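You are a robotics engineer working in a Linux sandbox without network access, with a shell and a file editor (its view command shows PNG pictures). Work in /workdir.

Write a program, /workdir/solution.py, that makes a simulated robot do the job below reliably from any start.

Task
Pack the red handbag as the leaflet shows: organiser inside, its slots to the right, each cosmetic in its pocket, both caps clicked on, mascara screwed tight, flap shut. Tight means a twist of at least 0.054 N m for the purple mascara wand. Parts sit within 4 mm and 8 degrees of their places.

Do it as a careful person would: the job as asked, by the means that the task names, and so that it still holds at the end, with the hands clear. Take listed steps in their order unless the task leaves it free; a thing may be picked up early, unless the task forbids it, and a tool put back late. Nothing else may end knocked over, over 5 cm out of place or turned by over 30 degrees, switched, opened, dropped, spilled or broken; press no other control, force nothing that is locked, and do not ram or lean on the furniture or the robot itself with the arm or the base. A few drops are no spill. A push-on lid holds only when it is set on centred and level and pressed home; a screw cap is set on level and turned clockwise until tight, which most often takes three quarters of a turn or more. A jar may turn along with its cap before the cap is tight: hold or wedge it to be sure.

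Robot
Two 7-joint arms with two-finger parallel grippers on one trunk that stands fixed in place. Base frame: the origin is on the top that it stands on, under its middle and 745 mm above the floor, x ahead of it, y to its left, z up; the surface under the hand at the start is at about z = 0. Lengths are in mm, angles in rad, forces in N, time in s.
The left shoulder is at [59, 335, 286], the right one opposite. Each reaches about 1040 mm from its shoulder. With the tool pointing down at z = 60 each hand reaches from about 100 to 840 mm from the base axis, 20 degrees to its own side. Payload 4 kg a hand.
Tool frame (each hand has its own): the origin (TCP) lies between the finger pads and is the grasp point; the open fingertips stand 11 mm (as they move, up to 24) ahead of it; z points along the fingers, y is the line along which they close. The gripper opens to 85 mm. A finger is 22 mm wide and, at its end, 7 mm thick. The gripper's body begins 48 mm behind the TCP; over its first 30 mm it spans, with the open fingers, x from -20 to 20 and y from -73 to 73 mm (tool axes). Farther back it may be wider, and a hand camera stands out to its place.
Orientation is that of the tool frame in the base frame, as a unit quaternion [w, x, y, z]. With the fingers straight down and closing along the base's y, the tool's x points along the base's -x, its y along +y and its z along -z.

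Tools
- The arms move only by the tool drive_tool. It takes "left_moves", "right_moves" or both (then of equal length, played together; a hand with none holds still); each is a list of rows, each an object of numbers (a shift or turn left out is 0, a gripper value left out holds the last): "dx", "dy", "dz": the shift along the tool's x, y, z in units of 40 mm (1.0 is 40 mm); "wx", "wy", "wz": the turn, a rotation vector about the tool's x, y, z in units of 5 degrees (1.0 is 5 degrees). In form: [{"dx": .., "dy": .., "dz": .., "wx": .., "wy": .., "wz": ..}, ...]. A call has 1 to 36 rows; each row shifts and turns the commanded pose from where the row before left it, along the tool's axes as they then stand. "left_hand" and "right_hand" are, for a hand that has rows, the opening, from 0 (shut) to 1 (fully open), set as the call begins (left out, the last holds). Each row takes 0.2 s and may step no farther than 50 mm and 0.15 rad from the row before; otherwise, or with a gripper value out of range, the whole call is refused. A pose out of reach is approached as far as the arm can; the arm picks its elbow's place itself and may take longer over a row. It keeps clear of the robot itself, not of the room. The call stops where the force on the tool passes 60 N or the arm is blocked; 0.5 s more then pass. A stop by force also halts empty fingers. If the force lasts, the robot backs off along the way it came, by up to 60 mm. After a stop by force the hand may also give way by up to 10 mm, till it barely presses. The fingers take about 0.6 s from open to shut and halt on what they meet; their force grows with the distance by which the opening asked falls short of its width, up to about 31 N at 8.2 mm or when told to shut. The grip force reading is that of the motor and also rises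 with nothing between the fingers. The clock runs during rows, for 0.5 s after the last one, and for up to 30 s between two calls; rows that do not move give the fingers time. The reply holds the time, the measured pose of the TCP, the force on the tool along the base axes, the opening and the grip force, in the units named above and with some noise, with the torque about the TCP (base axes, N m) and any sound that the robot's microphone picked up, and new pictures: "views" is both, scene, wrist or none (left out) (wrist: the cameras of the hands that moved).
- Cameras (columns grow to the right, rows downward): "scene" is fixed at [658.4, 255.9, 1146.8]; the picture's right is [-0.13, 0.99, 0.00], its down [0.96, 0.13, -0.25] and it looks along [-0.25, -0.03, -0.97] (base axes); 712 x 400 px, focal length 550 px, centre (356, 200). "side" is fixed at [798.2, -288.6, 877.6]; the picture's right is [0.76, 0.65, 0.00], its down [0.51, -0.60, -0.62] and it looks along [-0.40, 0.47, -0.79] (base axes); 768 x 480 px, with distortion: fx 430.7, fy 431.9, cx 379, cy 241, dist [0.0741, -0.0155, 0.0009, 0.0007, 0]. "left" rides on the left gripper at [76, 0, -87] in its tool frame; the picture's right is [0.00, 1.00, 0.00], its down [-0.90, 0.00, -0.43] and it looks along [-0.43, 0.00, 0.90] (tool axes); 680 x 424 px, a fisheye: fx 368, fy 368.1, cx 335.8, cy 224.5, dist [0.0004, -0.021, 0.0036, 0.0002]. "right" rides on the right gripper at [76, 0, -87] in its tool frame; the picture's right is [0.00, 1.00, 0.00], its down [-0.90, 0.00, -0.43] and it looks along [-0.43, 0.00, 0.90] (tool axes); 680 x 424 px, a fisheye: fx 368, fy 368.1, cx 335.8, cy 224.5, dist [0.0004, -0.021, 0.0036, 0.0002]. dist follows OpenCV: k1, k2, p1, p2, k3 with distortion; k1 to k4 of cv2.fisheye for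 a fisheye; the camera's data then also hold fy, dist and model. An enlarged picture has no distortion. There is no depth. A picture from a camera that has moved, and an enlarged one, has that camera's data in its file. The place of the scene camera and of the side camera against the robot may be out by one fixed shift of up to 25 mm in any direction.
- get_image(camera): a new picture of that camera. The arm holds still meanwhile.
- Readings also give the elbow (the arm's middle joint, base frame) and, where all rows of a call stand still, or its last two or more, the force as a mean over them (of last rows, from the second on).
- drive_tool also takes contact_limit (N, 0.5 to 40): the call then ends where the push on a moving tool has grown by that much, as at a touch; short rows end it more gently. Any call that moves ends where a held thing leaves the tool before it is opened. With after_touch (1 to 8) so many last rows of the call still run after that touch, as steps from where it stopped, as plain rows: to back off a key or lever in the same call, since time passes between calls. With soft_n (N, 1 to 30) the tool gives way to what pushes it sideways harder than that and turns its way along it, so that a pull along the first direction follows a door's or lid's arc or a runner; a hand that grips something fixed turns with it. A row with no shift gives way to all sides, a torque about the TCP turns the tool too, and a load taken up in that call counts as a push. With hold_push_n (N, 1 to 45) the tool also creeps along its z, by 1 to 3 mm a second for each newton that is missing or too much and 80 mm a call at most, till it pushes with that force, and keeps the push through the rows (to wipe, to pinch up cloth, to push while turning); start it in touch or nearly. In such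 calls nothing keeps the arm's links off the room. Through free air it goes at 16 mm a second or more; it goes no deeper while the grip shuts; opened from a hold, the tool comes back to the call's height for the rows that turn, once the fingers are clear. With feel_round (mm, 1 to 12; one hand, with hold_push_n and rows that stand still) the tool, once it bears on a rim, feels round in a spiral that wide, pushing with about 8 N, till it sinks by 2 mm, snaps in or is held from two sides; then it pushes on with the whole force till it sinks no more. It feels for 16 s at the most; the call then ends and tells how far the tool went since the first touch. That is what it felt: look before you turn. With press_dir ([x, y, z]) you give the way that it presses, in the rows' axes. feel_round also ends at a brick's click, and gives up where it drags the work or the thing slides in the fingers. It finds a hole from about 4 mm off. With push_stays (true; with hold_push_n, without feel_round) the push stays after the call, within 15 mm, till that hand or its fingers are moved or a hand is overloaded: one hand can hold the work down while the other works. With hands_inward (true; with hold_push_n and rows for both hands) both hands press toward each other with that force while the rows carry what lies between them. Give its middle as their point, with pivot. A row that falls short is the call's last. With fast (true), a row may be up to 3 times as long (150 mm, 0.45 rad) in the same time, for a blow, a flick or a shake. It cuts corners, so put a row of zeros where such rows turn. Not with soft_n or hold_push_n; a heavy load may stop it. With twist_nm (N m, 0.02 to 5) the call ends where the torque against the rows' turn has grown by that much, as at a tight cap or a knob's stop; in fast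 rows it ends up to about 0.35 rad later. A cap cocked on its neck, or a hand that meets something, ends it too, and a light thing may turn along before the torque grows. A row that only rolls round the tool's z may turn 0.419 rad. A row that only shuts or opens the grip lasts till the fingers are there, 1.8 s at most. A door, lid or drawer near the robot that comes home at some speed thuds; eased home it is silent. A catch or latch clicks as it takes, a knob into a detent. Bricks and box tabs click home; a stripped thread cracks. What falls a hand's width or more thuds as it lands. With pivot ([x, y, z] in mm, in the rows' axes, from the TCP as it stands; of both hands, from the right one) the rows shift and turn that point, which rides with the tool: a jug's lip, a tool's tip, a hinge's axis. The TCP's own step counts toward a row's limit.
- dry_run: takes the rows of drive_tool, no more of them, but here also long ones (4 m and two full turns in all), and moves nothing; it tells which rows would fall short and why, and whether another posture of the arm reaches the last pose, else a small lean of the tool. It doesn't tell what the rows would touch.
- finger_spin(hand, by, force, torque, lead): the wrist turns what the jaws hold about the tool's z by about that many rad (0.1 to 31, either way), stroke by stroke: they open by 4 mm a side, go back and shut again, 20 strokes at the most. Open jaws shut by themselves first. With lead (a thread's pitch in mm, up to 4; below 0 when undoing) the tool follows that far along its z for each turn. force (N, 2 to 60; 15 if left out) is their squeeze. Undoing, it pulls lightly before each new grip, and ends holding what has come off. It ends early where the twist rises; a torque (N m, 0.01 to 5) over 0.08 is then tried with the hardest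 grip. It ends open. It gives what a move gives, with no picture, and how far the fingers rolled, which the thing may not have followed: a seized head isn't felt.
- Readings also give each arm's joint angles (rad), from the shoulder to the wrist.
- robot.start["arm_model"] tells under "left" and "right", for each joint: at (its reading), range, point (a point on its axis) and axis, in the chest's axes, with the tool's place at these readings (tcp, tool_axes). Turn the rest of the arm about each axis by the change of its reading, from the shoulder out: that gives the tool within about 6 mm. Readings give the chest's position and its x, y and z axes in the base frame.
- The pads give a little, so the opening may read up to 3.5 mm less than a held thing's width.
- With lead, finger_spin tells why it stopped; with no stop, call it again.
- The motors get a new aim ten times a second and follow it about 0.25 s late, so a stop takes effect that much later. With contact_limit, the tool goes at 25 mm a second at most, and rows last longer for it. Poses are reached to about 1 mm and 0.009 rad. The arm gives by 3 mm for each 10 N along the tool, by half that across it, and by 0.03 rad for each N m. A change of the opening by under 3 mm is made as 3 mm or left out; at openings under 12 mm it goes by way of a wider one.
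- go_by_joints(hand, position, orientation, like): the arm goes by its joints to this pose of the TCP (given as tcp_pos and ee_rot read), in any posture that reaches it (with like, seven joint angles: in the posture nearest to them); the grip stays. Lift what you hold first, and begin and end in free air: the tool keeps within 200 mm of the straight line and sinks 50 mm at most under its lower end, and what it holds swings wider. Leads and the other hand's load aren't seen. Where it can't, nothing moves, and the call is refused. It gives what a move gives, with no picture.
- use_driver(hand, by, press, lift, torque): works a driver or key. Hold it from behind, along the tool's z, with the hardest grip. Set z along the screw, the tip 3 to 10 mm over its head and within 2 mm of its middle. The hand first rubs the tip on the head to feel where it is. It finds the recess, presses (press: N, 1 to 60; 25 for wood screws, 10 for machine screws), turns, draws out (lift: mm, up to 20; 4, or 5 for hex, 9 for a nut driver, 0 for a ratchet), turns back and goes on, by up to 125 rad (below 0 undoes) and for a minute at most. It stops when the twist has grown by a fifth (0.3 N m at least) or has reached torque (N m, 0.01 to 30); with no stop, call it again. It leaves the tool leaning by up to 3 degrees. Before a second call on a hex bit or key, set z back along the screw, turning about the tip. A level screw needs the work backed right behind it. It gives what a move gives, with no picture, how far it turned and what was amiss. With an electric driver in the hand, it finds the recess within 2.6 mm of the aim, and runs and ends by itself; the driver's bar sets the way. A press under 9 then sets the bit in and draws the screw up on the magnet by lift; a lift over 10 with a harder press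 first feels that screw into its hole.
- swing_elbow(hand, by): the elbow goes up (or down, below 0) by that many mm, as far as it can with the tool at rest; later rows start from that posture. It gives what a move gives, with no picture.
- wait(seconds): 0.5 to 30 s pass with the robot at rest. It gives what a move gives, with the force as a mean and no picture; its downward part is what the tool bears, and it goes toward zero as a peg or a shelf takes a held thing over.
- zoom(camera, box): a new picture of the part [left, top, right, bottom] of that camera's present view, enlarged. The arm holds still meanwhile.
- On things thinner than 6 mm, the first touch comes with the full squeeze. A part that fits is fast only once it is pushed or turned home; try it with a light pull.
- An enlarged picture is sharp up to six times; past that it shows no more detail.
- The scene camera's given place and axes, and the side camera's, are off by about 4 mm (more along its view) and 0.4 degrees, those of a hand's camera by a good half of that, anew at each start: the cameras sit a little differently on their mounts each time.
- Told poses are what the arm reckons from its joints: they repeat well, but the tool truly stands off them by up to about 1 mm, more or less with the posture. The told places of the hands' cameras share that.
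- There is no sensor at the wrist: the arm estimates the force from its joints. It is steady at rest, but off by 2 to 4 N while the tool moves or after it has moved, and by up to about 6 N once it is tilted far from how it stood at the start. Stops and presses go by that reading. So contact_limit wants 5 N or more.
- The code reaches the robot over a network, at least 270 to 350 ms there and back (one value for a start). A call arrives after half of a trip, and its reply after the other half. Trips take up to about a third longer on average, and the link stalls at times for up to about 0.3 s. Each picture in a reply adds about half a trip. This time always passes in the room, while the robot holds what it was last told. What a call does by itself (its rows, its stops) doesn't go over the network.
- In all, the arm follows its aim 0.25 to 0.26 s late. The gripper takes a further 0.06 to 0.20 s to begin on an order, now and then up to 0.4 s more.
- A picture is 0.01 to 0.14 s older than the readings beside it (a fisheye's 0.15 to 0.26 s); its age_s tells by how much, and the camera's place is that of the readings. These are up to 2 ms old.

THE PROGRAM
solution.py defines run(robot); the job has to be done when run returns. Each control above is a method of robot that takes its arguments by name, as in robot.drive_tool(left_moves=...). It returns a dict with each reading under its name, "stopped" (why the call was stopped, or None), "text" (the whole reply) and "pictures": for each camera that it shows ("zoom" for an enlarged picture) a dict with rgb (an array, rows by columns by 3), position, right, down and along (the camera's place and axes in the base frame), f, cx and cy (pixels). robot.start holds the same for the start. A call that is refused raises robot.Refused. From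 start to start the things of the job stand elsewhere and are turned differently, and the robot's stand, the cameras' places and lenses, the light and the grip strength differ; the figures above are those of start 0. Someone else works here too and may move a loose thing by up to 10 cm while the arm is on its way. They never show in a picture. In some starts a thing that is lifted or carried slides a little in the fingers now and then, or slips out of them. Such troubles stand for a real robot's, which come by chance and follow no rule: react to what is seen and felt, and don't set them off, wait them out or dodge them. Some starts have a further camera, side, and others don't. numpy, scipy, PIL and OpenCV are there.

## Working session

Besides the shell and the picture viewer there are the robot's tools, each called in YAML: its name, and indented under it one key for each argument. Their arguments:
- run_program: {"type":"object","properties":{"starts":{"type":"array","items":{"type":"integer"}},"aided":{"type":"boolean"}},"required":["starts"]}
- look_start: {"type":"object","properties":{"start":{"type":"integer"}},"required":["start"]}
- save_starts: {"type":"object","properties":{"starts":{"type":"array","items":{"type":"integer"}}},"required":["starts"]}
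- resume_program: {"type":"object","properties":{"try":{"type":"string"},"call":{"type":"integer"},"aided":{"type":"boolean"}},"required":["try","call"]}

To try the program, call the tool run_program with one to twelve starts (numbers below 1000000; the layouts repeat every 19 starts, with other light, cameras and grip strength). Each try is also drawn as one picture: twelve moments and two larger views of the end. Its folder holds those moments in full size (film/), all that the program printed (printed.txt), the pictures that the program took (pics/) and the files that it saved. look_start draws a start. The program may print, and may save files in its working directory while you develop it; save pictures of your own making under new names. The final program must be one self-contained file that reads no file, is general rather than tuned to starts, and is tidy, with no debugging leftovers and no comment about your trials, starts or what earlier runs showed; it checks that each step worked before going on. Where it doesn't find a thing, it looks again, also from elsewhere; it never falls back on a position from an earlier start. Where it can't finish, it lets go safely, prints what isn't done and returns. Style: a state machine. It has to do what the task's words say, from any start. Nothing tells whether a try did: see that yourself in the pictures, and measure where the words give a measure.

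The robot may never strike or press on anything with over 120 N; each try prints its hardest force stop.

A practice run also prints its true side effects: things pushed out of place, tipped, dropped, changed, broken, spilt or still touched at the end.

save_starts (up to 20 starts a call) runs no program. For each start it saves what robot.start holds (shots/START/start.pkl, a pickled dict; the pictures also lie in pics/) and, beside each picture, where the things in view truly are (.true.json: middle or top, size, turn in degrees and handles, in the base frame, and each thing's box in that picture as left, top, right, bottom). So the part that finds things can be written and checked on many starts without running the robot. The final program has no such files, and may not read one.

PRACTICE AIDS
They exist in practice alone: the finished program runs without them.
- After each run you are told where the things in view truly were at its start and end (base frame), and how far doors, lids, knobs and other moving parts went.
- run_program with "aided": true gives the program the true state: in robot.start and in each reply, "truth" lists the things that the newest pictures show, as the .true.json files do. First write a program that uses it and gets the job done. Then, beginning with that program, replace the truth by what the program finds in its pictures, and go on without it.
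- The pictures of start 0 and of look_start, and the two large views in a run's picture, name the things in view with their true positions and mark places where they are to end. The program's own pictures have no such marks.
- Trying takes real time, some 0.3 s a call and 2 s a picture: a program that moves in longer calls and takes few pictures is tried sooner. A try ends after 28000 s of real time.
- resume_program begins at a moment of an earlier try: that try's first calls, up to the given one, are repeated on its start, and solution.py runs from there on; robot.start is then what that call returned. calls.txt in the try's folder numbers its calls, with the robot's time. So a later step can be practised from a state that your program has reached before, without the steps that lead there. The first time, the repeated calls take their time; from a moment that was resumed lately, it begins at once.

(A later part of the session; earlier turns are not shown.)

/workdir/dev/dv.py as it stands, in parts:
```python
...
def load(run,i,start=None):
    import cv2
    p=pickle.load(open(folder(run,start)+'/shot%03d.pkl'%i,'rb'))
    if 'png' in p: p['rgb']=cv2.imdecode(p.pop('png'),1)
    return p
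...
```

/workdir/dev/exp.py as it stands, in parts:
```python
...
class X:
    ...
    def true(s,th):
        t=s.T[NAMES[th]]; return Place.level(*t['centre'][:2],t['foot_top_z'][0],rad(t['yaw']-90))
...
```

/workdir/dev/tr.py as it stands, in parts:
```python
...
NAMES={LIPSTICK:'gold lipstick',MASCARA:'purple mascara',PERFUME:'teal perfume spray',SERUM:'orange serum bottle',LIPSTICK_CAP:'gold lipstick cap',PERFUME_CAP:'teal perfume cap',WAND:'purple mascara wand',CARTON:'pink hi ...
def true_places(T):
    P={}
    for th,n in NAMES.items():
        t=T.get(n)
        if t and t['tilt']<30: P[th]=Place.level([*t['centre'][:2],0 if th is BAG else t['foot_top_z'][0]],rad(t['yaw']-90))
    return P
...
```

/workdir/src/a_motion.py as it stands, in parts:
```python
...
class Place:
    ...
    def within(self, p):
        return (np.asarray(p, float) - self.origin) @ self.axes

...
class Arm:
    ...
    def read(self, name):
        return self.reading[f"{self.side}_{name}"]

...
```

```bash
cd /workdir && cat dev/hooks.py dev/tr.py dev/dv.py; cat /tmp/t.sh /tmp/sh.py /tmp/e2.py /tmp/p1.py
```

```text
"""dev only: run the job with logging"""
import sys; sys.path.insert(0,'/workdir/dev')
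import time,traceback
exec(open('/workdir/dev/tr.py').read())
def wrap_log(cls,name,fmt):
    f=getattr(cls,name)
    def g(self,*a,**k):
        t0=time.process_time(); r=f(self,*a,**k); m=fmt(self,r,*a,**k)
        if m: log('   ',name,m,'(%.1fs)'%(time.process_time()-t0))
        return r
    setattr(cls,name,g)
DEPTH=[0]
def quiet(cls,name):
    f=getattr(cls,name)
    def g(self,*a,**k):
        DEPTH[0]+=1
        try: return f(self,*a,**k)
        finally: DEPTH[0]-=1
    setattr(cls,name,g)
ROBOT=[None]; OV=[0]
def tr(th):
    t=ROBOT[0].truth.get(NAMES.get(th)) if ROBOT[0] else None
    return '' if not t else 'TRUE %s %s t%s'%(t['centre'],t['yaw'],t['tilt'])
def draw(W,view,pairs,tag):
    g=[]
    for th,pl in pairs: g+=W.outline(th,pl,view,True)
    im=overlay(view,g); cv2.putText(im,tag,(5,20),0,.6,(0,255,255),2); cv2.imwrite('ov%03d.jpg'%OV[0],im); OV[0]+=1
    return 'ov%03d'%(OV[0]-1)
for n in ('search','oriented'): quiet(World,n)
quiet(Planner,'plan')
wrap_log(World,'search',lambda W,r,views,th,*a,**k:'%s -> %s %.2f %s'%(th.name,show(th,r[0]),r[1],tr(th)))
wrap_log(World,'refit',lambda W,r,views,th,g,*a,**k:None if DEPTH[0] else '%s share %.2f moved %s %s %s'%(show(th,r[0]),r[1],(r[0].origin-g.origin).round(1),tr(th),draw(W,views[-1],[(th,r[0])],'%s %.2f'%(th.name,r[1])) if views else ''))
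wrap_log(World,'borne_out',lambda W,r,views,th,*a,**k:None if DEPTH[0] else '%s %.2f'%(th.name,r))
wrap_log(World,'hollowness',lambda W,r,view,th,pl:'%s %s %s'%(th.name,r,draw(W,view,[(th,pl)],'hollow')))
def plan_text(P,r,th,pl,*a):
    if DEPTH[0]: return
    if r is None: return 'none'
    return '%s %s cost %.2f direct %s tcp %s psi %.0f axis %s open %.0f out %d landing %s'%(th.name,r.hand.side,r.cost,r.direct,r.pose.origin.round(),np.degrees(r.pose.psi),r.pose.axis.round(2),r.opening,len(r.way_out),show(th,r.landing))
wrap_log(Planner,'plan',plan_text)
_ch=Hand.check_hold
def check_hold(self,view):
    old=self.hold; t0=time.process_time(); _ch(self,view); th=self.thing; pl=self.pose@self.hold
    sh=self.world.fit([view],th,pl,self.pose,[.01,0,0,0,0,0],(.6,))[1]; ag=self.world.borne_out([view],th,pl,0.) if 0 else self.world.agreement(self.world.patches([view],th,pl),pl,0.)
    log('    hold',th.name,'shift',(self.hold.origin-old.origin).round(1),'turn',np.degrees(unrot(self.hold.axes@old.axes.T)).round(1),'share %.2f agree %.2f'%(sh,ag),pl.out(th.middle).round(1),tr(th),draw(self.world,view,[(th,pl)],'hold'),'(%.1fs)'%(time.process_time()-t0))
Hand.check_hold=check_hold
def state_hook(name):
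    f=getattr(Job,name)
    def g(self):
        log('==',name.upper(),self.thing and self.thing.name,'call',ROBOT[0].n,'t',ROBOT[0].last['t'])
        ROBOT[0].snap(self,name)
        if STOP and STOP(self,name): raise SystemExit
        try: return f(self)
        except Trouble as e: log('!! TROUBLE',e); raise
    setattr(Job,name,g)
STOP=None
for st in State:
    if st is not State.END: state_hook(st.name.lower())
def snap(s,job,name):
    d=dict(state=name,call=s.n,places={th.name:(pl.origin,pl.axes) for th,pl in job.places.items()},cams={h.side:(h.camera.mount.copy(),h.camera.grey,h.camera.balanced,h.parked) for h in job.hands},
      packed=[t.name for t in job.packed],sure=[t.name for t in job.sure],thing=job.thing and job.thing.name,hand=job.hand.side,calibrated=job.calibrated,
      hold=job.hand.thing and (job.hand.hold.origin,job.hand.hold.axes,job.hand.width))
    with open('states.pkl','ab') as f: pickle.dump(d,f)
Log.snap=snap
def dev_run(robot):
    pickle.dump({k:v for k,v in robot.start.items()},open('start.pkl','wb')); robot=ROBOT[0]=Log(robot)
    try: Job(robot).run()
    except SystemExit: pass
    except Exception: log(traceback.format_exc()); print(traceback.format_exc()[-900:])
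    log('END t',robot.last['t'],'calls',robot.n,'cpu %.0f'%time.process_time())
def restore(robot,run,start,call=None,state=None):
    """a Job as it stood at the last snapshot at or before the call"""
    robot=ROBOT[0]=Log(robot); now=robot.start
    f=folder(run,start)+'/start.pkl'
    robot.start=pickle.load(open(f if os.path.exists(f) else '/workdir/shots/%d/start.pkl'%start,'rb'))
    J=Job(robot); d=[x for x in states(run,start) if x['call']<=call and state in(None,x['state'])][-1]
    for n,(o,a) in d['places'].items():
        if n in ALL: J.places[ALL[n]]=Place(o,a)
    H={h.side:h for h in J.hands}
    for k,h in H.items():
        h.camera.mount,h.camera.grey,h.camera.balanced,h.parked=d['cams'][k]; h.reading=now
    J.packed=[ALL[n] for n in d['packed']]; J.sure={ALL[n] for n in d['sure']}; J.thing=ALL.get(d['thing']); J.hand=H[d['hand']]; J.calibrated=d['calibrated']
    if d['hold']:
        J.hand.thing=J.thing; J.hand.hold=Place(*d['hold'][:2]); J.hand.width=d['hold'][2]; J.plan=Grasp(None,0,0,True)
    robot.n=call; robot.last=now
    return J
def rel(J):
    J.hand.look(); T=ROBOT[0].truth; w,t=T['purple mascara wand'],T['purple mascara']
    return 'rel %d wand %s %s tube %s'%((t['yaw']-w['yaw'])%360,w['yaw'],w['foot_top_z'],t['yaw'])
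import sys; sys.path.insert(0,'/workdir/dev')
from dv import *
exec(source(*globals().get('PARTS','abcdef')))
rad=np.radians
NAMES={LIPSTICK:'gold lipstick',MASCARA:'purple mascara',PERFUME:'teal perfume spray',SERUM:'orange serum bottle',LIPSTICK_CAP:'gold lipstick cap',PERFUME_CAP:'teal perfume cap',WAND:'purple mascara wand',CARTON:'pink highlighter carton',COMPACT:'black blusher compact',ORGANISER:'beige organiser',BAG:'red handbag',BOARD:'white work board',STAND:'steel wand stand'}
def true_places(T):
    P={}
    for th,n in NAMES.items():
        t=T.get(n)
        if t and t['tilt']<30: P[th]=Place.level([*t['centre'][:2],0 if th is BAG else t['foot_top_z'][0]],rad(t['yaw']-90))
    return P
def tool_of(p):
    r=p['reading']; c=p['cam']; w,x,y,z=r[c+'_ee_rot']
    return Place(r[c+'_tcp_pos'],Rotation.from_quat([x,y,z,w]).as_matrix())
def view_of(p,cam): return View(p,cam,[(hand_shape(round(p['reading'][p['cam']+'_opening']),False),tool_of(p))])
def show(th,pl): return 'None' if pl is None else '%s %s %s'%(th.name,pl.out(th.middle).round(1),('LY %.0f'%np.degrees(bearing(pl.axis)) if lying(pl) else round(np.degrees(pl.yaw),1)))
def states(run,start=None):
    out=[]
    with open(folder(run,start)+'/states.pkl','rb') as f:
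        while True:
            try: out.append(pickle.load(f))
            except EOFError: return out
ALL={t.name:t for t in NAMES}
def world_of(d):
    W=World([np.array([59,335,286.]),np.array([59,-335,286.])])
    for n,(o,a) in d['places'].items():
        if n in ALL: W.places[ALL[n]]=Place(o,a)
    return W
def cam_of(d,p):
    c=Camera(p); c.mount,c.grey,c.balanced,_=d['cams'][p['cam']]; return c
"""dev helpers: wraps robot to log calls"""
import sys,pickle,numpy as np,glob,os
np.set_printoptions(precision=2,suppress=True,linewidth=220)
def extra(r):
    keep=[l for l in r['text'].split('\n') if not l.startswith(('t:','left_','right_','chest','left joints','right joints','stops so far'))]
    return ' | '.join(keep)
def log(*a):
    with open('log.txt','a') as f: print(*a,file=f)
class Log:
    def __init__(s,robot,verbose=True):
        s.r=robot; s.start=dict(robot.start); s.Refused=robot.Refused; s.n=0; s.k=0; s.truth={}; s.v=verbose
        if 'arm_model' not in s.start: s.start['arm_model']=pickle.load(open('/workdir/shots/0/start.pkl','rb'))['arm_model']
        s.upd(robot.start); s.last=robot.start
    def upd(s,r):
        for t in r.get('truth') or []: s.truth[t['name']]=t
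    def __getattr__(s,name):
        def f(**k):
            r=getattr(s.r,name)(**k); s.n+=1; s.upd(r)
            if 'left_tcp_pos' in r: s.last=r
            if name in('zoom','get_image'):
                pic=dict(list(r['pictures'].values())[0]); pic['cam']=k['camera']; pic['truth']=r.get('truth'); pic['reading']={a:v for a,v in s.last.items() if a not in('pictures','truth','text')}
                import cv2
                pic['png']=cv2.imencode('.png',pic.pop('rgb'))[1]
                pickle.dump(pic,open('shot%03d.pkl'%s.k,'wb'))
                if s.v: log(' #%d shot %d'%(s.n,s.k),k['camera'],extra(r)[-80:] if 'heard' in r['text'] else '')
                s.k+=1
            elif s.v and name!='dry_run':
                h=k.get('hand') or ('right' if 'right_moves' in k else 'left')
                o={a:(round(v,2) if isinstance(v,float) else v) for a,v in k.items() if not a.endswith('_moves') and a not in('position','orientation','like','hand')}
                log(' #%d'%s.n,name[:5],h[0],len(k.get(h+'_moves',[])),o or '',r[h+'_tcp_pos'],'F',r[h+'_contact_force'],'op',r[h+'_opening'],r['stopped'] or '',extra(r),'t',r['t'])
            return r
        return f
def source(*parts):
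    return '\n\n'.join(open(f).read() for f in sorted(glob.glob('/workdir/src/*.py')) if not parts or f.split('/')[-1][0] in parts)
def folder(run,start=None): return glob.glob('/workdir/runs/%03d_start%s'%(run,'*' if start is None else start))[0]
def load(run,i,start=None):
    import cv2
    p=pickle.load(open(folder(run,start)+'/shot%03d.pkl'%i,'rb'))
    if 'png' in p: p['rgb']=cv2.imdecode(p.pop('png'),1)
    return p
def overlay(view,groups,s=1.0,gain=1.3):
    import cv2
    im=np.clip(255*(view.picture['rgb'][...,::-1]/255.)**(1/gain),0,255).astype(np.uint8)
    im=cv2.resize(im,None,fx=s,fy=s,interpolation=cv2.INTER_CUBIC if s>=1 else cv2.INTER_AREA)
    for g in groups:
        px=(view.project(g[0])+.5)*s-.5
        for (x,y),v in zip(px,g[4]):
            if abs(x)<5000 and abs(y)<5000 and v: cv2.circle(im,(int(x*16),int(y*16)),14,(0,255,0),-1,cv2.LINE_AA,4)
    return im
def sheet(ims,cols,out='/workdir/my/a.png'):
    import cv2
    h=max(i.shape[0] for i in ims); w=max(i.shape[1] for i in ims)
    I=[cv2.copyMakeBorder(i,0,h-i.shape[0],0,w-i.shape[1],0) for i in ims]
    while len(I)%cols: I.append(I[0]*0)
    cv2.imwrite(out,np.vstack([np.hstack(I[k:k+cols]) for k in range(0,len(I),cols)]))
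#!/bin/bash
# usage: t.sh run start pattern before after [nth]
f=/workdir/runs/$(printf %03d $1)_start$2/log.txt
n=$(grep -n -- "$3" $f | sed -n "${6:-1}p" | cut -d: -f1)
sed -n "$((n-$4>1?n-$4:1)),$((n+$5))p" $f | sed 's/stopped in row.*force on the tool changed.*t \([0-9.]*\)$/TOUCH t \1/; s/ ([0-9.]*s)$//' | cut -c1-${W:-210}
import sys,cv2; sys.path.insert(0,'/workdir/dev')
from dv import *
a=sys.argv[1].split(':'); d=folder(int(a[0]),a[1] if len(a)>1 else None)
ims=[cv2.imread(d+'/ov%03d.jpg'%int(i)) for i in sys.argv[3:]]
c=int(sys.argv[2]); w=1500//c
sheet([cv2.resize(i,None,fx=min(w/i.shape[1],700/i.shape[0]),fy=min(w/i.shape[1],700/i.shape[0]),interpolation=cv2.INTER_AREA) for i in ims],c)
exec(open('/workdir/dev/tr.py').read())
class R:
    class Refused(Exception): pass
def chain(h,j):
    turn,shift=np.eye(3),np.zeros(3); P=[];A=[]
    for point,axis,angle in zip(h.points,h.axes,j-h.zero):
        P.append(turn@point+shift); A.append(turn@axis)
        step=rotvec(axis*angle); shift=shift+turn@(point-step@point); turn=turn@step
    return np.array(P),np.array(A),Place(shift,turn)@h.tool
def sim(h,j,poses,w=np.ones(7)):
    j=j.copy()
    for g in poses:
        for _ in range(6):
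            P,A,T=chain(h,j); Jm=np.r_[np.cross(A,T.origin-P).T/1000,A.T]*w
            e=np.r_[(g.origin-T.origin)/1000,unrot(g.axes@T.axes.T)]
            j+=w*(Jm.T@np.linalg.solve(Jm@Jm.T+1e-5*np.eye(6),e))
    return j
for s in (0,):
    r=R(); r.start=pickle.load(open('runs/030_start%d/start.pkl'%s,'rb')); J=Job(r); h=J.hands[0]
    S=[pickle.load(open(f,'rb')) for f in sorted(glob.glob('runs/030_start%d/shot*.pkl'%s))]
    S=[p for p in S if p['cam']=='left']
    for k,(a,b) in enumerate(zip(S,S[1:])):
        ja,jb=[np.array(p['reading']['left_joint angles']) for p in (a,b)]
        j=sim(h,ja,h.between(tool_of(a),tool_of(b),10.))
        if k<36: print(k,np.array(b['reading']['left_tcp_pos']).round(),'psi',round(np.degrees(tool_of(b).psi)),'elb',np.array(b['reading']['left_elbow']).round(),'sim',chain(h,j)[0][3].round(),jb)
exec(open('/workdir/dev/tr.py').read())
import time,json
class R:
    class Refused(Exception): pass
HEAD={(0,LIPSTICK_CAP):-6,(2,LIPSTICK_CAP):-2,(4,LIPSTICK):-3,(4,LIPSTICK_CAP):107,(5,PERFUME):168,(7,LIPSTICK_CAP):-5,(9,LIPSTICK_CAP):2,(12,LIPSTICK_CAP):-90,(13,LIPSTICK_CAP):-88,(16,LIPSTICK_CAP):-1,(18,LIPSTICK_CAP):90,(15,PERFUME):-16,(18,PERFUME):2}
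for s in map(int,sys.argv[1:]):
    r=R(); r.start=pickle.load(open('/workdir/shots/%d/start.pkl'%s,'rb')); J=Job(r); T={}
    for f in glob.glob('/workdir/shots/%d/pics/*.true.json'%s):
        d=json.load(open(f))
        for t in (d if isinstance(d,list) else d.get('things',d)): T[t['name']]=t
    P=true_places(T); P[BOARD]=P[BAG]@Place([-10,0,0]); J.places.update(P); del J.places[ORGANISER]; J.places[ORGANISER]=P[ORGANISER]
    for th in ORDER:
        t=T.get(NAMES[th])
        if t is None: continue
        opts=[P[th]] if th in P else [World.resting(th,about_z(rad(HEAD[s,th]+90+f))@FLAT,np.array(t['centre']),0.) for f in (0,180)]
        for pl in opts:
            J.places[th]=pl
            for k in range(3):
                t0=time.time(); r_=J.planner.plan(th,pl)
                if r_ is None or not r_.direct or r_.cost>0.3 and k==0: print(s,k,show(th,pl),'->','NONE' if r_ is None else '%s cost %.2f direct %s psi %.0f axis %s open %.0f w %.0f out %d landing %s'%(r_.hand.side,r_.cost,r_.direct,np.degrees(r_.pose.psi),r_.pose.axis.round(2),r_.opening,r_.width,len(r_.way_out),show(th,r_.landing)),'%.1fs'%(time.time()-t0),flush=True)
                if r_ is None or r_.direct: break
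                pl=J.places[th]=r_.landing
        J.places[th]=J.seat(th)
```

```bash
cd /workdir && grep -n "leant\|stopped" runs/030_start*/log.txt | grep -v "force on the tool changed" | cut -c1-330 | head -20; grep -n "TROUBLE" runs/030_start*/log.txt | cut -c1-160; ls shots/10/pics shots/10
```

```text
runs/030_start10/log.txt:26: #10 drive l 7 {'left_hand': 1.0} [149.9, 119.2, 334.2] F [0.2, -0.3, 0.2] op 85.0 stopped in row 6 (left hand): the arm was blocked (upper arm on something outside); the commanded pose is now the measured one the left forearm leant on something, up to 45 N | hardest press of base, trunk or arm so far
runs/030_start10/log.txt:27:!! TROUBLE the left hand was stopped on its way
runs/030_start10/log.txt:53: #19 drive l 7 {'left_hand': 1.0} [140.7, 130.4, 331.9] F [-0.2, -0.9, 0.7] op 85.0 stopped in row 6 (left hand): the arm was blocked (forearm on something outside); the commanded pose is now the measured one the left upper arm leant on something, up to 130 N | hardest press of base, trunk or arm so f
runs/030_start10/log.txt:54:!! TROUBLE the left hand was stopped on its way
runs/030_start10/log.txt:57: #20 drive l 3  [141.1, 131.1, 380.1] F [0.9, -0.7, -0.2] op 85.0  the left upper arm leant on something, up to 26 N | hardest press of base, trunk or arm so far: 135 N t 51.9
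runs/030_start10/log.txt:58: #21 go_by l 0  [420.2, 559.9, 399.8] F [1.3, -0.6, -0.3] op 85.0  the left upper arm leant on something, up to 15 N | hardest press of base, trunk or arm so far: 135 N t 55.8
runs/030_start10/log.txt:80: #28 drive l 7 {'left_hand': 1.0} [150.3, 121.4, 334.1] F [0.0, 0.3, 0.5] op 85.0 stopped in row 6 (left hand): the arm was blocked (forearm on something outside); the commanded pose is now the measured one the left forearm leant on something, up to 48 N | hardest press of base, trunk or arm so far: 1
runs/030_start10/log.txt:81:!! TROUBLE the left hand was stopped on its way
runs/030_start10/log.txt:107: #37 drive l 7 {'left_hand': 1.0} [149.8, 121.1, 333.3] F [-0.1, 0.3, 0.2] op 85.0 stopped in row 6 (left hand): the arm was blocked (upper arm on something outside); the commanded pose is now the measured one the left forearm leant on something, up to 42 N | hardest press of base, trunk or arm so fa
runs/030_start10/log.txt:108:!! TROUBLE the left hand was stopped on its way
runs/030_start10/log.txt:134: #46 drive l 7 {'left_hand': 1.0} [148.8, 120.1, 332.8] F [-0.1, 0.5, 0.7] op 85.0 stopped in row 6 (left hand): the arm was blocked (upper arm on something outside); the commanded pose is now the measured one the left upper arm leant on something, up to 52 N | hardest press of base, trunk or arm so 
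runs/030_start10/log.txt:135:!! TROUBLE the left hand was stopped on its way
runs/030_start10/log.txt:161: #55 drive l 7 {'left_hand': 1.0} [140.5, 128.0, 334.0] F [0.9, -0.9, -1.7] op 85.0 stopped in row 6 (left hand): the arm was blocked (forearm on something outside); the commanded pose is now the measured one the left forearm leant on something, up to 45 N | hardest press of base, trunk or arm so far
runs/030_start10/log.txt:162:!! TROUBLE the left hand was stopped on its way
runs/030_start10/log.txt:165: #56 drive l 3  [139.9, 128.3, 380.4] F [-0.6, 0.8, 0.5] op 85.0  the left forearm leant on something, up to 14 N | hardest press of base, trunk or arm so far: 135 N t 129.5
runs/030_start10/log.txt:188: #64 drive l 7 {'left_hand': 1.0} [142.0, 127.6, 334.2] F [-0.5, -0.5, 0.6] op 85.0 stopped in row 6 (left hand): the arm was blocked (forearm on something outside); the commanded pose is now the measured one the left forearm leant on something, up to 45 N | hardest press of base, trunk or arm so far
runs/030_start10/log.txt:189:!! TROUBLE the left hand was stopped on its way
runs/030_start10/log.txt:192: #65 drive l 3  [141.2, 128.0, 380.0] F [2.6, 0.0, -1.9] op 85.0  the left forearm leant on something, up to 17 N | hardest press of base, trunk or arm so far: 135 N t 148.6
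runs/030_start10/log.txt:215: #73 drive l 7 {'left_hand': 1.0} [150.2, 118.9, 334.7] F [0.6, 0.1, 0.9] op 85.0 stopped in row 6 (left hand): the arm was blocked (forearm on something outside); the commanded pose is now the measured one the left forearm leant on something, up to 45 N | hardest press of base, trunk or arm so far: 
runs/030_start10/log.txt:216:!! TROUBLE the left hand was stopped on its way
runs/030_start0/log.txt:517:!! TROUBLE the organiser is no longer where it was
runs/030_start0/log.txt:529:!! TROUBLE the organiser is no longer where it was
runs/030_start0/log.txt:547:!! TROUBLE the handbag is no longer where it was
runs/030_start0/log.txt:554:!! TROUBLE the flap is not down
runs/030_start0/log.txt:565:!! TROUBLE the handbag is no longer where it was
runs/030_start0/log.txt:572:!! TROUBLE the flap is not down
runs/030_start0/log.txt:584:!! TROUBLE the handbag is no longer where it was
runs/030_start0/log.txt:591:!! TROUBLE the flap is not down
runs/030_start0/log.txt:603:!! TROUBLE the handbag is no longer where it was
runs/030_start0/log.txt:610:!! TROUBLE the flap is not down
runs/030_start10/log.txt:27:!! TROUBLE the left hand was stopped on its way
runs/030_start10/log.txt:54:!! TROUBLE the left hand was stopped on its way
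runs/030_start10/log.txt:81:!! TROUBLE the left hand was stopped on its way
runs/030_start10/log.txt:108:!! TROUBLE the left hand was stopped on its way
runs/030_start10/log.txt:135:!! TROUBLE the left hand was stopped on its way
runs/030_start10/log.txt:162:!! TROUBLE the left hand was stopped on its way
runs/030_start10/log.txt:189:!! TROUBLE the left hand was stopped on its way
runs/030_start10/log.txt:216:!! TROUBLE the left hand was stopped on its way
runs/030_start13/log.txt:49:!! TROUBLE the organiser is no longer where it was
runs/030_start13/log.txt:150:!! TROUBLE the top of the perfume is not felt where it should be
runs/030_start13/log.txt:191:!! TROUBLE the perfume is not to be seen
runs/030_start13/log.txt:216:!! TROUBLE the left hand was stopped on its way
runs/030_start13/log.txt:223:!! TROUBLE the left hand was stopped on its way
runs/030_start13/log.txt:227:!! TROUBLE the left hand was stopped on its way
runs/030_start13/log.txt:231:!! TROUBLE the left hand was stopped on its way
runs/030_start13/log.txt:238:!! TROUBLE the left hand was stopped on its way
runs/030_start13/log.txt:245:!! TROUBLE the left hand was stopped on its way
runs/030_start4/log.txt:218:!! TROUBLE the perfume cap is not between the fingers
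runs/030_start4/log.txt:567:!! TROUBLE the organiser is no longer where it was
runs/030_start4/log.txt:579:!! TROUBLE the organiser is no longer where it was
runs/030_start4/log.txt:591:!! TROUBLE the organiser is no longer where it was
runs/030_start4/log.txt:615:!! TROUBLE the organiser is no longer where it was
runs/030_start4/log.txt:627:!! TROUBLE the organiser is no longer where it was
runs/030_start4/log.txt:639:!! TROUBLE the organiser is no longer where it was
runs/030_start4/log.txt:651:!! TROUBLE the organiser is no longer where it was
runs/030_start4/log.txt:663:!! TROUBLE the organiser is no longer where it was
runs/030_start5/log.txt:91:!! TROUBLE the left hand was stopped on its way
runs/030_start5/log.txt:95:!! TROUBLE the left hand was stopped on its way
runs/030_start5/log.txt:99:!! TROUBLE the left hand was stopped on its way
runs/030_start5/log.txt:103:!! TROUBLE the left hand was stopped on its way
runs/030_start5/log.txt:107:!! TROUBLE the left hand was stopped on its way
runs/030_start5/log.txt:111:!! TROUBLE the left hand was stopped on its way
runs/030_start5/log.txt:115:!! TROUBLE the left hand was stopped on its way
runs/030_start5/log.txt:119:!! TROUBLE the left hand was stopped on its way
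runs/030_start9/log.txt:560:!! TROUBLE the organiser is no longer where it was
runs/030_start9/log.txt:572:!! TROUBLE the organiser is no longer where it was
runs/030_start9/log.txt:584:!! TROUBLE the organiser is no longer where it was
runs/030_start9/log.txt:596:!! TROUBLE the organiser is no longer where it was
runs/030_start9/log.txt:608:!! TROUBLE the organiser is no longer where it was
runs/030_start9/log.txt:620:!! TROUBLE the organiser is no longer where it was
runs/030_start9/log.txt:632:!! TROUBLE the organiser is no longer where it was
runs/030_start9/log.txt:644:!! TROUBLE the organiser is no longer where it was
shots/10:
pics
start.pkl

shots/10/pics:
000_left.json
000_left.png
000_left.true.json
000_right.json
000_right.png
000_right.true.json
000_scene.json
000_scene.png
000_scene.true.json
000_side.json
000_side.png
000_side.true.json
```

```bash
cd /workdir && python3 -c "
import pickle,numpy as np
np.set_printoptions(precision=3,suppress=True,linewidth=200)
s=pickle.load(open('shots/0/start.pkl','rb'))
for side in ('left','right'):
    m=s['arm_model'][side]
    for k in m: print(side,k,np.array(m[k]).round(3).tolist())
"; cat runs/030_start10/printed.txt | head -30
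```

```text
left at [-0.244, 0.341, 0.475, 1.465, -0.156, 1.374, -2.415]
left range [[-3.054, 3.054], [-2.199, 2.199], [-3.054, 3.054], [0.035, 2.531], [-3.054, 3.054], [-2.042, 2.042], [-3.054, 3.054]]
left point [[60.0, 330.0, -128.3], [58.7, 335.2, 0.0], [125.4, 358.4, 198.3], [197.7, 370.5, 395.6], [354.6, 501.4, 353.9], [432.4, 570.2, 333.2], [432.5, 570.2, 165.7]]
left axis [[0.0, 0.0, -1.0], [-0.242, 0.97, 0.0], [0.324, 0.081, 0.942], [-0.633, 0.759, 0.153], [0.733, 0.651, -0.196], [-0.664, 0.748, 0.0], [-0.0, 0.0, -1.0]]
survey: the left hand was stopped on its way
survey: the left hand was stopped on its way
survey: the left hand was stopped on its way
survey: the left hand was stopped on its way
survey: the left hand was stopped on its way
survey: the left hand was stopped on its way
survey: the left hand was stopped on its way
survey: the left hand was stopped on its way
Not done: organiser, perfume, mascara, lipstick, perfume cap, lipstick cap, mascara wand, blusher compact, highlighter carton, serum, flap.Traceback (most recent call last):
  File "<string>", line 7, in <module>
    for k in m: print(side,k,np.array(m[k]).round(3).tolist())
                             ~~~~~~~~~~~~~~~~~~~~^^^
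numpy._core._exceptions._UFuncOutputCastingError: Cannot cast ufunc 'multiply' output from dtype('float64') to dtype('bool') with casting rule 'same_kind'
```

```bash
cd /workdir && python3 -c "
import pickle,numpy as np
s=pickle.load(open('shots/0/start.pkl','rb'))
m=s['arm_model']['left']
print({k:v for k,v in m.items() if k not in ('at','range','point','axis')})
print(s['arm_model']['right']['point'],s['arm_model']['right']['axis'])
for k in range(19):
    s=pickle.load(open('shots/%d/start.pkl'%k,'rb')); print(k,s['left_tcp_pos'],s['left_elbow'],s['right_tcp_pos'],s['right_elbow'],s['chest position'])
"; ls start0/pics; ls runs/030_start10
```

```text
{'slides': [False, False, False, False, False, False, False], 'tcp': [432.4, 570.2, 23.7], 'tool_axes': [[-1.0, 0.001, 0.0002], [0.001, 1.0, 0.0004], [-0.0002, 0.0004, -1.0]]}
[[60.0, -330.0, -128.3], [63.9, -333.7, 0.0], [121.2, -281.3, 195.7], [169.1, -220.3, 391.4], [304.9, -64.7, 362.6], [376.2, 12.3, 348.1], [376.0, 12.4, 180.6]] [[0.0, 0.0, 1.0], [-0.733, 0.6803, 0.0], [-0.25, -0.2694, -0.93], [-0.7329, 0.6803, 0.0], [-0.6738, -0.7259, 0.1377], [-0.7329, 0.6804, 0.0002], [0.0003, 0.0, 1.0]]
0 [432.6, 570.2, 309.4] [198.2, 370.0, 681.1] [375.7, 12.3, 324.1] [169.0, -219.9, 676.9] [0.0, -0.1, 285.8]
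1 [183.1, 648.7, 391.7] [55.0, 361.1, 705.1] [375.7, -19.7, 393.4] [154.9, -243.0, 686.1] [0.1, -0.1, 285.6]
2 [379.4, 499.2, 375.4] [111.0, 337.0, 704.1] [375.9, -9.2, 390.8] [158.8, -237.0, 684.0] [-0.3, 0.0, 285.8]
3 [383.4, 496.4, 318.7] [119.9, 342.0, 702.2] [370.9, 61.9, 277.5] [185.0, -181.1, 659.0] [0.1, -0.1, 285.9]
4 [382.9, 474.8, 326.5] [113.0, 328.1, 702.9] [452.0, 82.5, 330.5] [241.0, -149.9, 620.1] [0.2, -0.1, 285.8]
5 [434.3, 452.0, 397.5] [159.1, 300.0, 694.0] [375.6, 4.9, 349.8] [165.0, -227.1, 680.0] [0.0, 0.0, 285.8]
6 [354.6, 517.0, 388.4] [93.0, 342.1, 705.0] [375.1, 26.5, 277.7] [180.0, -206.0, 669.9] [0.1, -0.0, 285.6]
7 [379.4, 498.9, 369.7] [111.0, 337.0, 703.0] [375.5, 21.9, 320.7] [172.2, -213.0, 674.1] [-0.1, 0.2, 286.0]
8 [423.3, 515.2, 337.4] [165.1, 340.9, 693.0] [376.3, 6.0, 312.0] [168.9, -224.0, 678.0] [-0.0, 0.1, 285.8]
9 [385.4, 495.2, 398.4] [114.1, 335.2, 702.9] [498.9, -335.3, 244.5] [231.1, -200.0, 648.0] [0.0, -0.0, 285.8]
10 [454.8, 431.2, 315.0] [197.8, 259.1, 677.2] [373.3, -40.5, 381.8] [149.1, -261.0, 691.3] [-0.2, -0.1, 285.9]
11 [380.3, 514.4, 360.0] [117.9, 345.0, 701.9] [373.3, 46.2, 344.6] [171.0, -193.9, 668.0] [-0.0, -0.0, 285.8]
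12 [463.6, 377.0, 319.9] [170.1, 281.9, 689.1] [375.9, 8.6, 277.8] [175.9, -218.1, 674.0] [0.1, 0.1, 285.9]
13 [447.6, 420.2, 376.3] [148.1, 322.0, 696.8] [375.9, -7.0, 349.6] [160.0, -234.1, 682.9] [0.0, 0.1, 285.7]
14 [443.3, 414.5, 305.6] [157.0, 312.1, 695.1] [375.6, 23.6, 332.1] [170.8, -213.0, 674.9] [-0.0, 0.0, 285.8]
15 [374.7, 503.5, 390.9] [109.0, 335.0, 703.9] [498.9, -335.4, 244.5] [219.0, -245.9, 666.1] [0.1, 0.1, 285.9]
16 [450.5, 405.8, 328.0] [156.0, 310.8, 694.9] [375.8, 8.9, 298.1] [170.9, -219.9, 676.2] [0.0, 0.1, 285.8]
17 [446.7, 440.2, 385.9] [160.1, 312.9, 693.9] [376.0, -3.6, 299.9] [166.8, -227.9, 679.9] [0.0, -0.1, 285.8]
18 [452.9, 617.7, 300.4] [230.9, 401.0, 663.9] [459.6, -12.4, 380.7] [221.0, -214.8, 657.0] [0.2, -0.0, 285.8]
000_left.json
000_left.png
000_right.json
000_right.png
000_scene.json
000_scene.png
000_side.json
000_side.png
calls.txt
film
film.png
log.txt
ov000.jpg
ov001.jpg
ov002.jpg
ov003.jpg
ov004.jpg
ov005.jpg
ov006.jpg
ov007.jpg
pics
printed.txt
shot000.pkl
shot001.pkl
shot002.pkl
shot003.pkl
shot004.pkl
shot005.pkl
shot006.pkl
shot007.pkl
shot008.pkl
shot009.pkl
shot010.pkl
shot011.pkl
shot012.pkl
shot013.pkl
shot014.pkl
shot015.pkl
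shot016.pkl
shot017.pkl
shot018.pkl
shot019.pkl
shot020.pkl
shot021.pkl
shot022.pkl
shot023.pkl
shot024.pkl
shot025.pkl
shot026.pkl
shot027.pkl
shot028.pkl
shot029.pkl
shot030.pkl
shot031.pkl
solution.py
start.pkl
states.pkl
```

```bash
cd /workdir && python3 -c "
import cv2,numpy as np
a=[cv2.imread('shots/%d/pics/000_%s.png'%(k,n)) for k in (0,10) for n in ('scene','side')]
a=[cv2.resize(i,(712,420)) if i is not None else np.zeros((420,712,3),np.uint8) for i in a]
cv2.imwrite('my/a.png',np.vstack([np.hstack(a[:2]),np.hstack(a[2:])]))"
```

```text
(no output)
```

View /workdir/my/a.png

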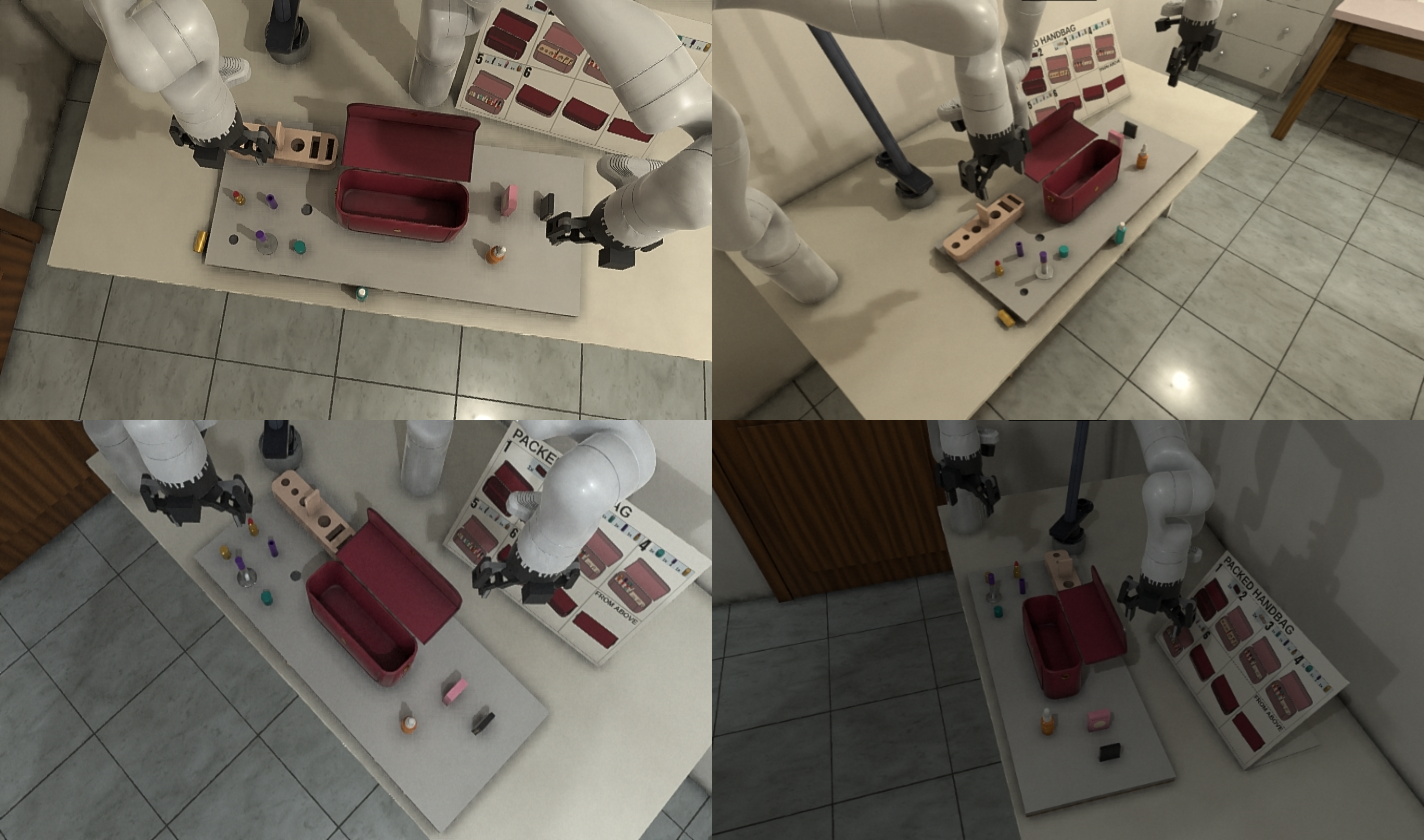

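```bash
cd /workdir && cat > /tmp/l1.py <<'EOF'
exec(open('/workdir/dev/tr.py').read())
import json
names=set()
for s in range(19):
    T={}
    for f in glob.glob('/workdir/shots/%d/pics/*.true.json'%s):
        d=json.load(open(f))
        for t in (d if isinstance(d,list) else d.get('things',d)): T[t['name']]=t
    P=true_places(T); b=P[BAG]
    o=[(n,b.within(t['centre']).round(),t.get('size'),round(t['yaw']-90-np.degrees(b.yaw)),t.get('foot_top_z')) for n,t in T.items() if n not in NAMES.values()]
    print(s,o, 'org',b.within(P[ORGANISER].origin).round(),round(np.degrees(P[ORGANISER].yaw-b.yaw)))
EOF
python3 /tmp/l1.py | cut -c1-330; W=260 /tmp/t.sh 30 9 TROUBLE 8 2
```

```text
    borne_out organiser 0.73
    borne_out serum 0.60
== CENTRE serum call 338 t 645.4
 #339 drive l 14 {'left_hand': 1.0} [280.1, 308.0, 249.8] F [0.6, -0.3, -1.1] op 85.1   t 649.6
 #340 shot 57 left 
    refit handbag [264.2 309.  120.6] -1.6 share 0.54 moved [-0.3  0.4  0. ] TRUE [314.0, 306.0, 80.0] 89.0 t0 ov080
    borne_out handbag 0.93
    refit organiser [314.2 310.2  78. ] -1.2 share 0.24 moved [-0.  -0.1  0. ] TRUE [315.0, 308.0, 78.0] 88.0 t0 ov081
!! TROUBLE the organiser is no longer where it was
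== RECOVER serum call 340 t 649.6
 #341 drive l 4 {'left_hand': 1.0} [283.3, 349.1, 374.0] F [-0.5, 0.5, -1.8] op 85.1   t 651.9Traceback (most recent call last):
  File "/tmp/l1.py", line 10, in <module>
    o=[(n,b.within(t['centre']).round(),t.get('size'),round(t['yaw']-90-np.degrees(b.yaw)),t.get('foot_top_z')) for n,t in T.items() if n not in NAMES.values()]
                                                            ~^^^^^^^
KeyError: 'yaw'
```

```bash
cd /workdir && sed -i "s/round(t\['yaw'\]-90/round(t.get('yaw',90)-90/" /tmp/l1.py && python3 /tmp/l1.py | sed 's/array//g' | cut -c1-260; python3 /tmp/sh.py 30:9 2 80 81
```

```text
0 [('red handbag flap', ([-110.,    0.,  163.]), None, 0, None), ('handbag leaflet', ([-315.,  323.,  133.]), [420.0, 193.0, 265.0], -9, [0.0, 265.0])] org [-104. -258.   22.] 0
1 [('handbag leaflet', ([-377.,  347.,  133.]), [420.0, 193.0, 265.0], 11, [0.0, 265.0]), ('red handbag flap', ([-110.,    1.,  163.]), None, 1, None)] org [-107. -257.   22.] 0
2 [('red handbag flap', ([-110.,    1.,  163.]), None, -1, None)] org [-107. -257.   22.] 0
3 [('red handbag flap', ([-110.,    0.,  163.]), None, 2, None)] org [-105. -258.   22.] 0
4 [('red handbag flap', ([-110.,    0.,  163.]), None, 2, None)] org [-104. -258.   22.] 0
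5 [('red handbag flap', ([-110.,   -1.,  163.]), None, -1, None)] org [-103. -258.   22.] 0
6 [('red handbag flap', ([-110.,   -1.,  163.]), None, 4, None)] org [-104. -259.   22.] 0
7 [('red handbag flap', ([-110.,    0.,  163.]), None, 2, None)] org [-107. -258.   22.] 0
8 [('red handbag flap', ([-110.,   -1.,  163.]), None, 4, None)] org [-104. -259.   22.] 0
9 [('red handbag flap', ([-110.,    1.,  163.]), None, 1, None)] org [-108. -258.   22.] 0
10 [('red handbag flap', ([-110.,   -1.,  163.]), None, 46, None), ('handbag leaflet', ([-395.,  176.,  133.]), [420.0, 193.0, 265.0], 6, [0.0, 265.0])] org [-105. -259.   22.] 0
11 [('red handbag flap', ([-109.,   -1.,  163.]), None, 4, None)] org [-104. -258.   22.] 0
12 [('red handbag flap', ([-110.,    0.,  163.]), None, 0, None)] org [-105. -258.   22.] 0
13 [('red handbag flap', ([-110.,    0.,  163.]), None, 0, None)] org [-105. -258.   22.] 0
14 [('red handbag flap', ([-110.,    0.,  163.]), None, 1, None)] org [-105. -258.   22.] 0
15 [('red handbag flap', ([-110.,   -0.,  163.]), None, -2, None)] org [-106. -258.   22.] 0
16 [('red handbag flap', ([-110.,    1.,  163.]), None, 1, None)] org [-107. -257.   22.] 0
17 [('red handbag flap', ([-110.,   -1.,  163.]), None, 1, None)] org [-103. -259.   22.] 0
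18 [('red handbag flap', ([-110.,    0.,  163.]), None, 0, None)] org [-105. -258.   22.] 0
```

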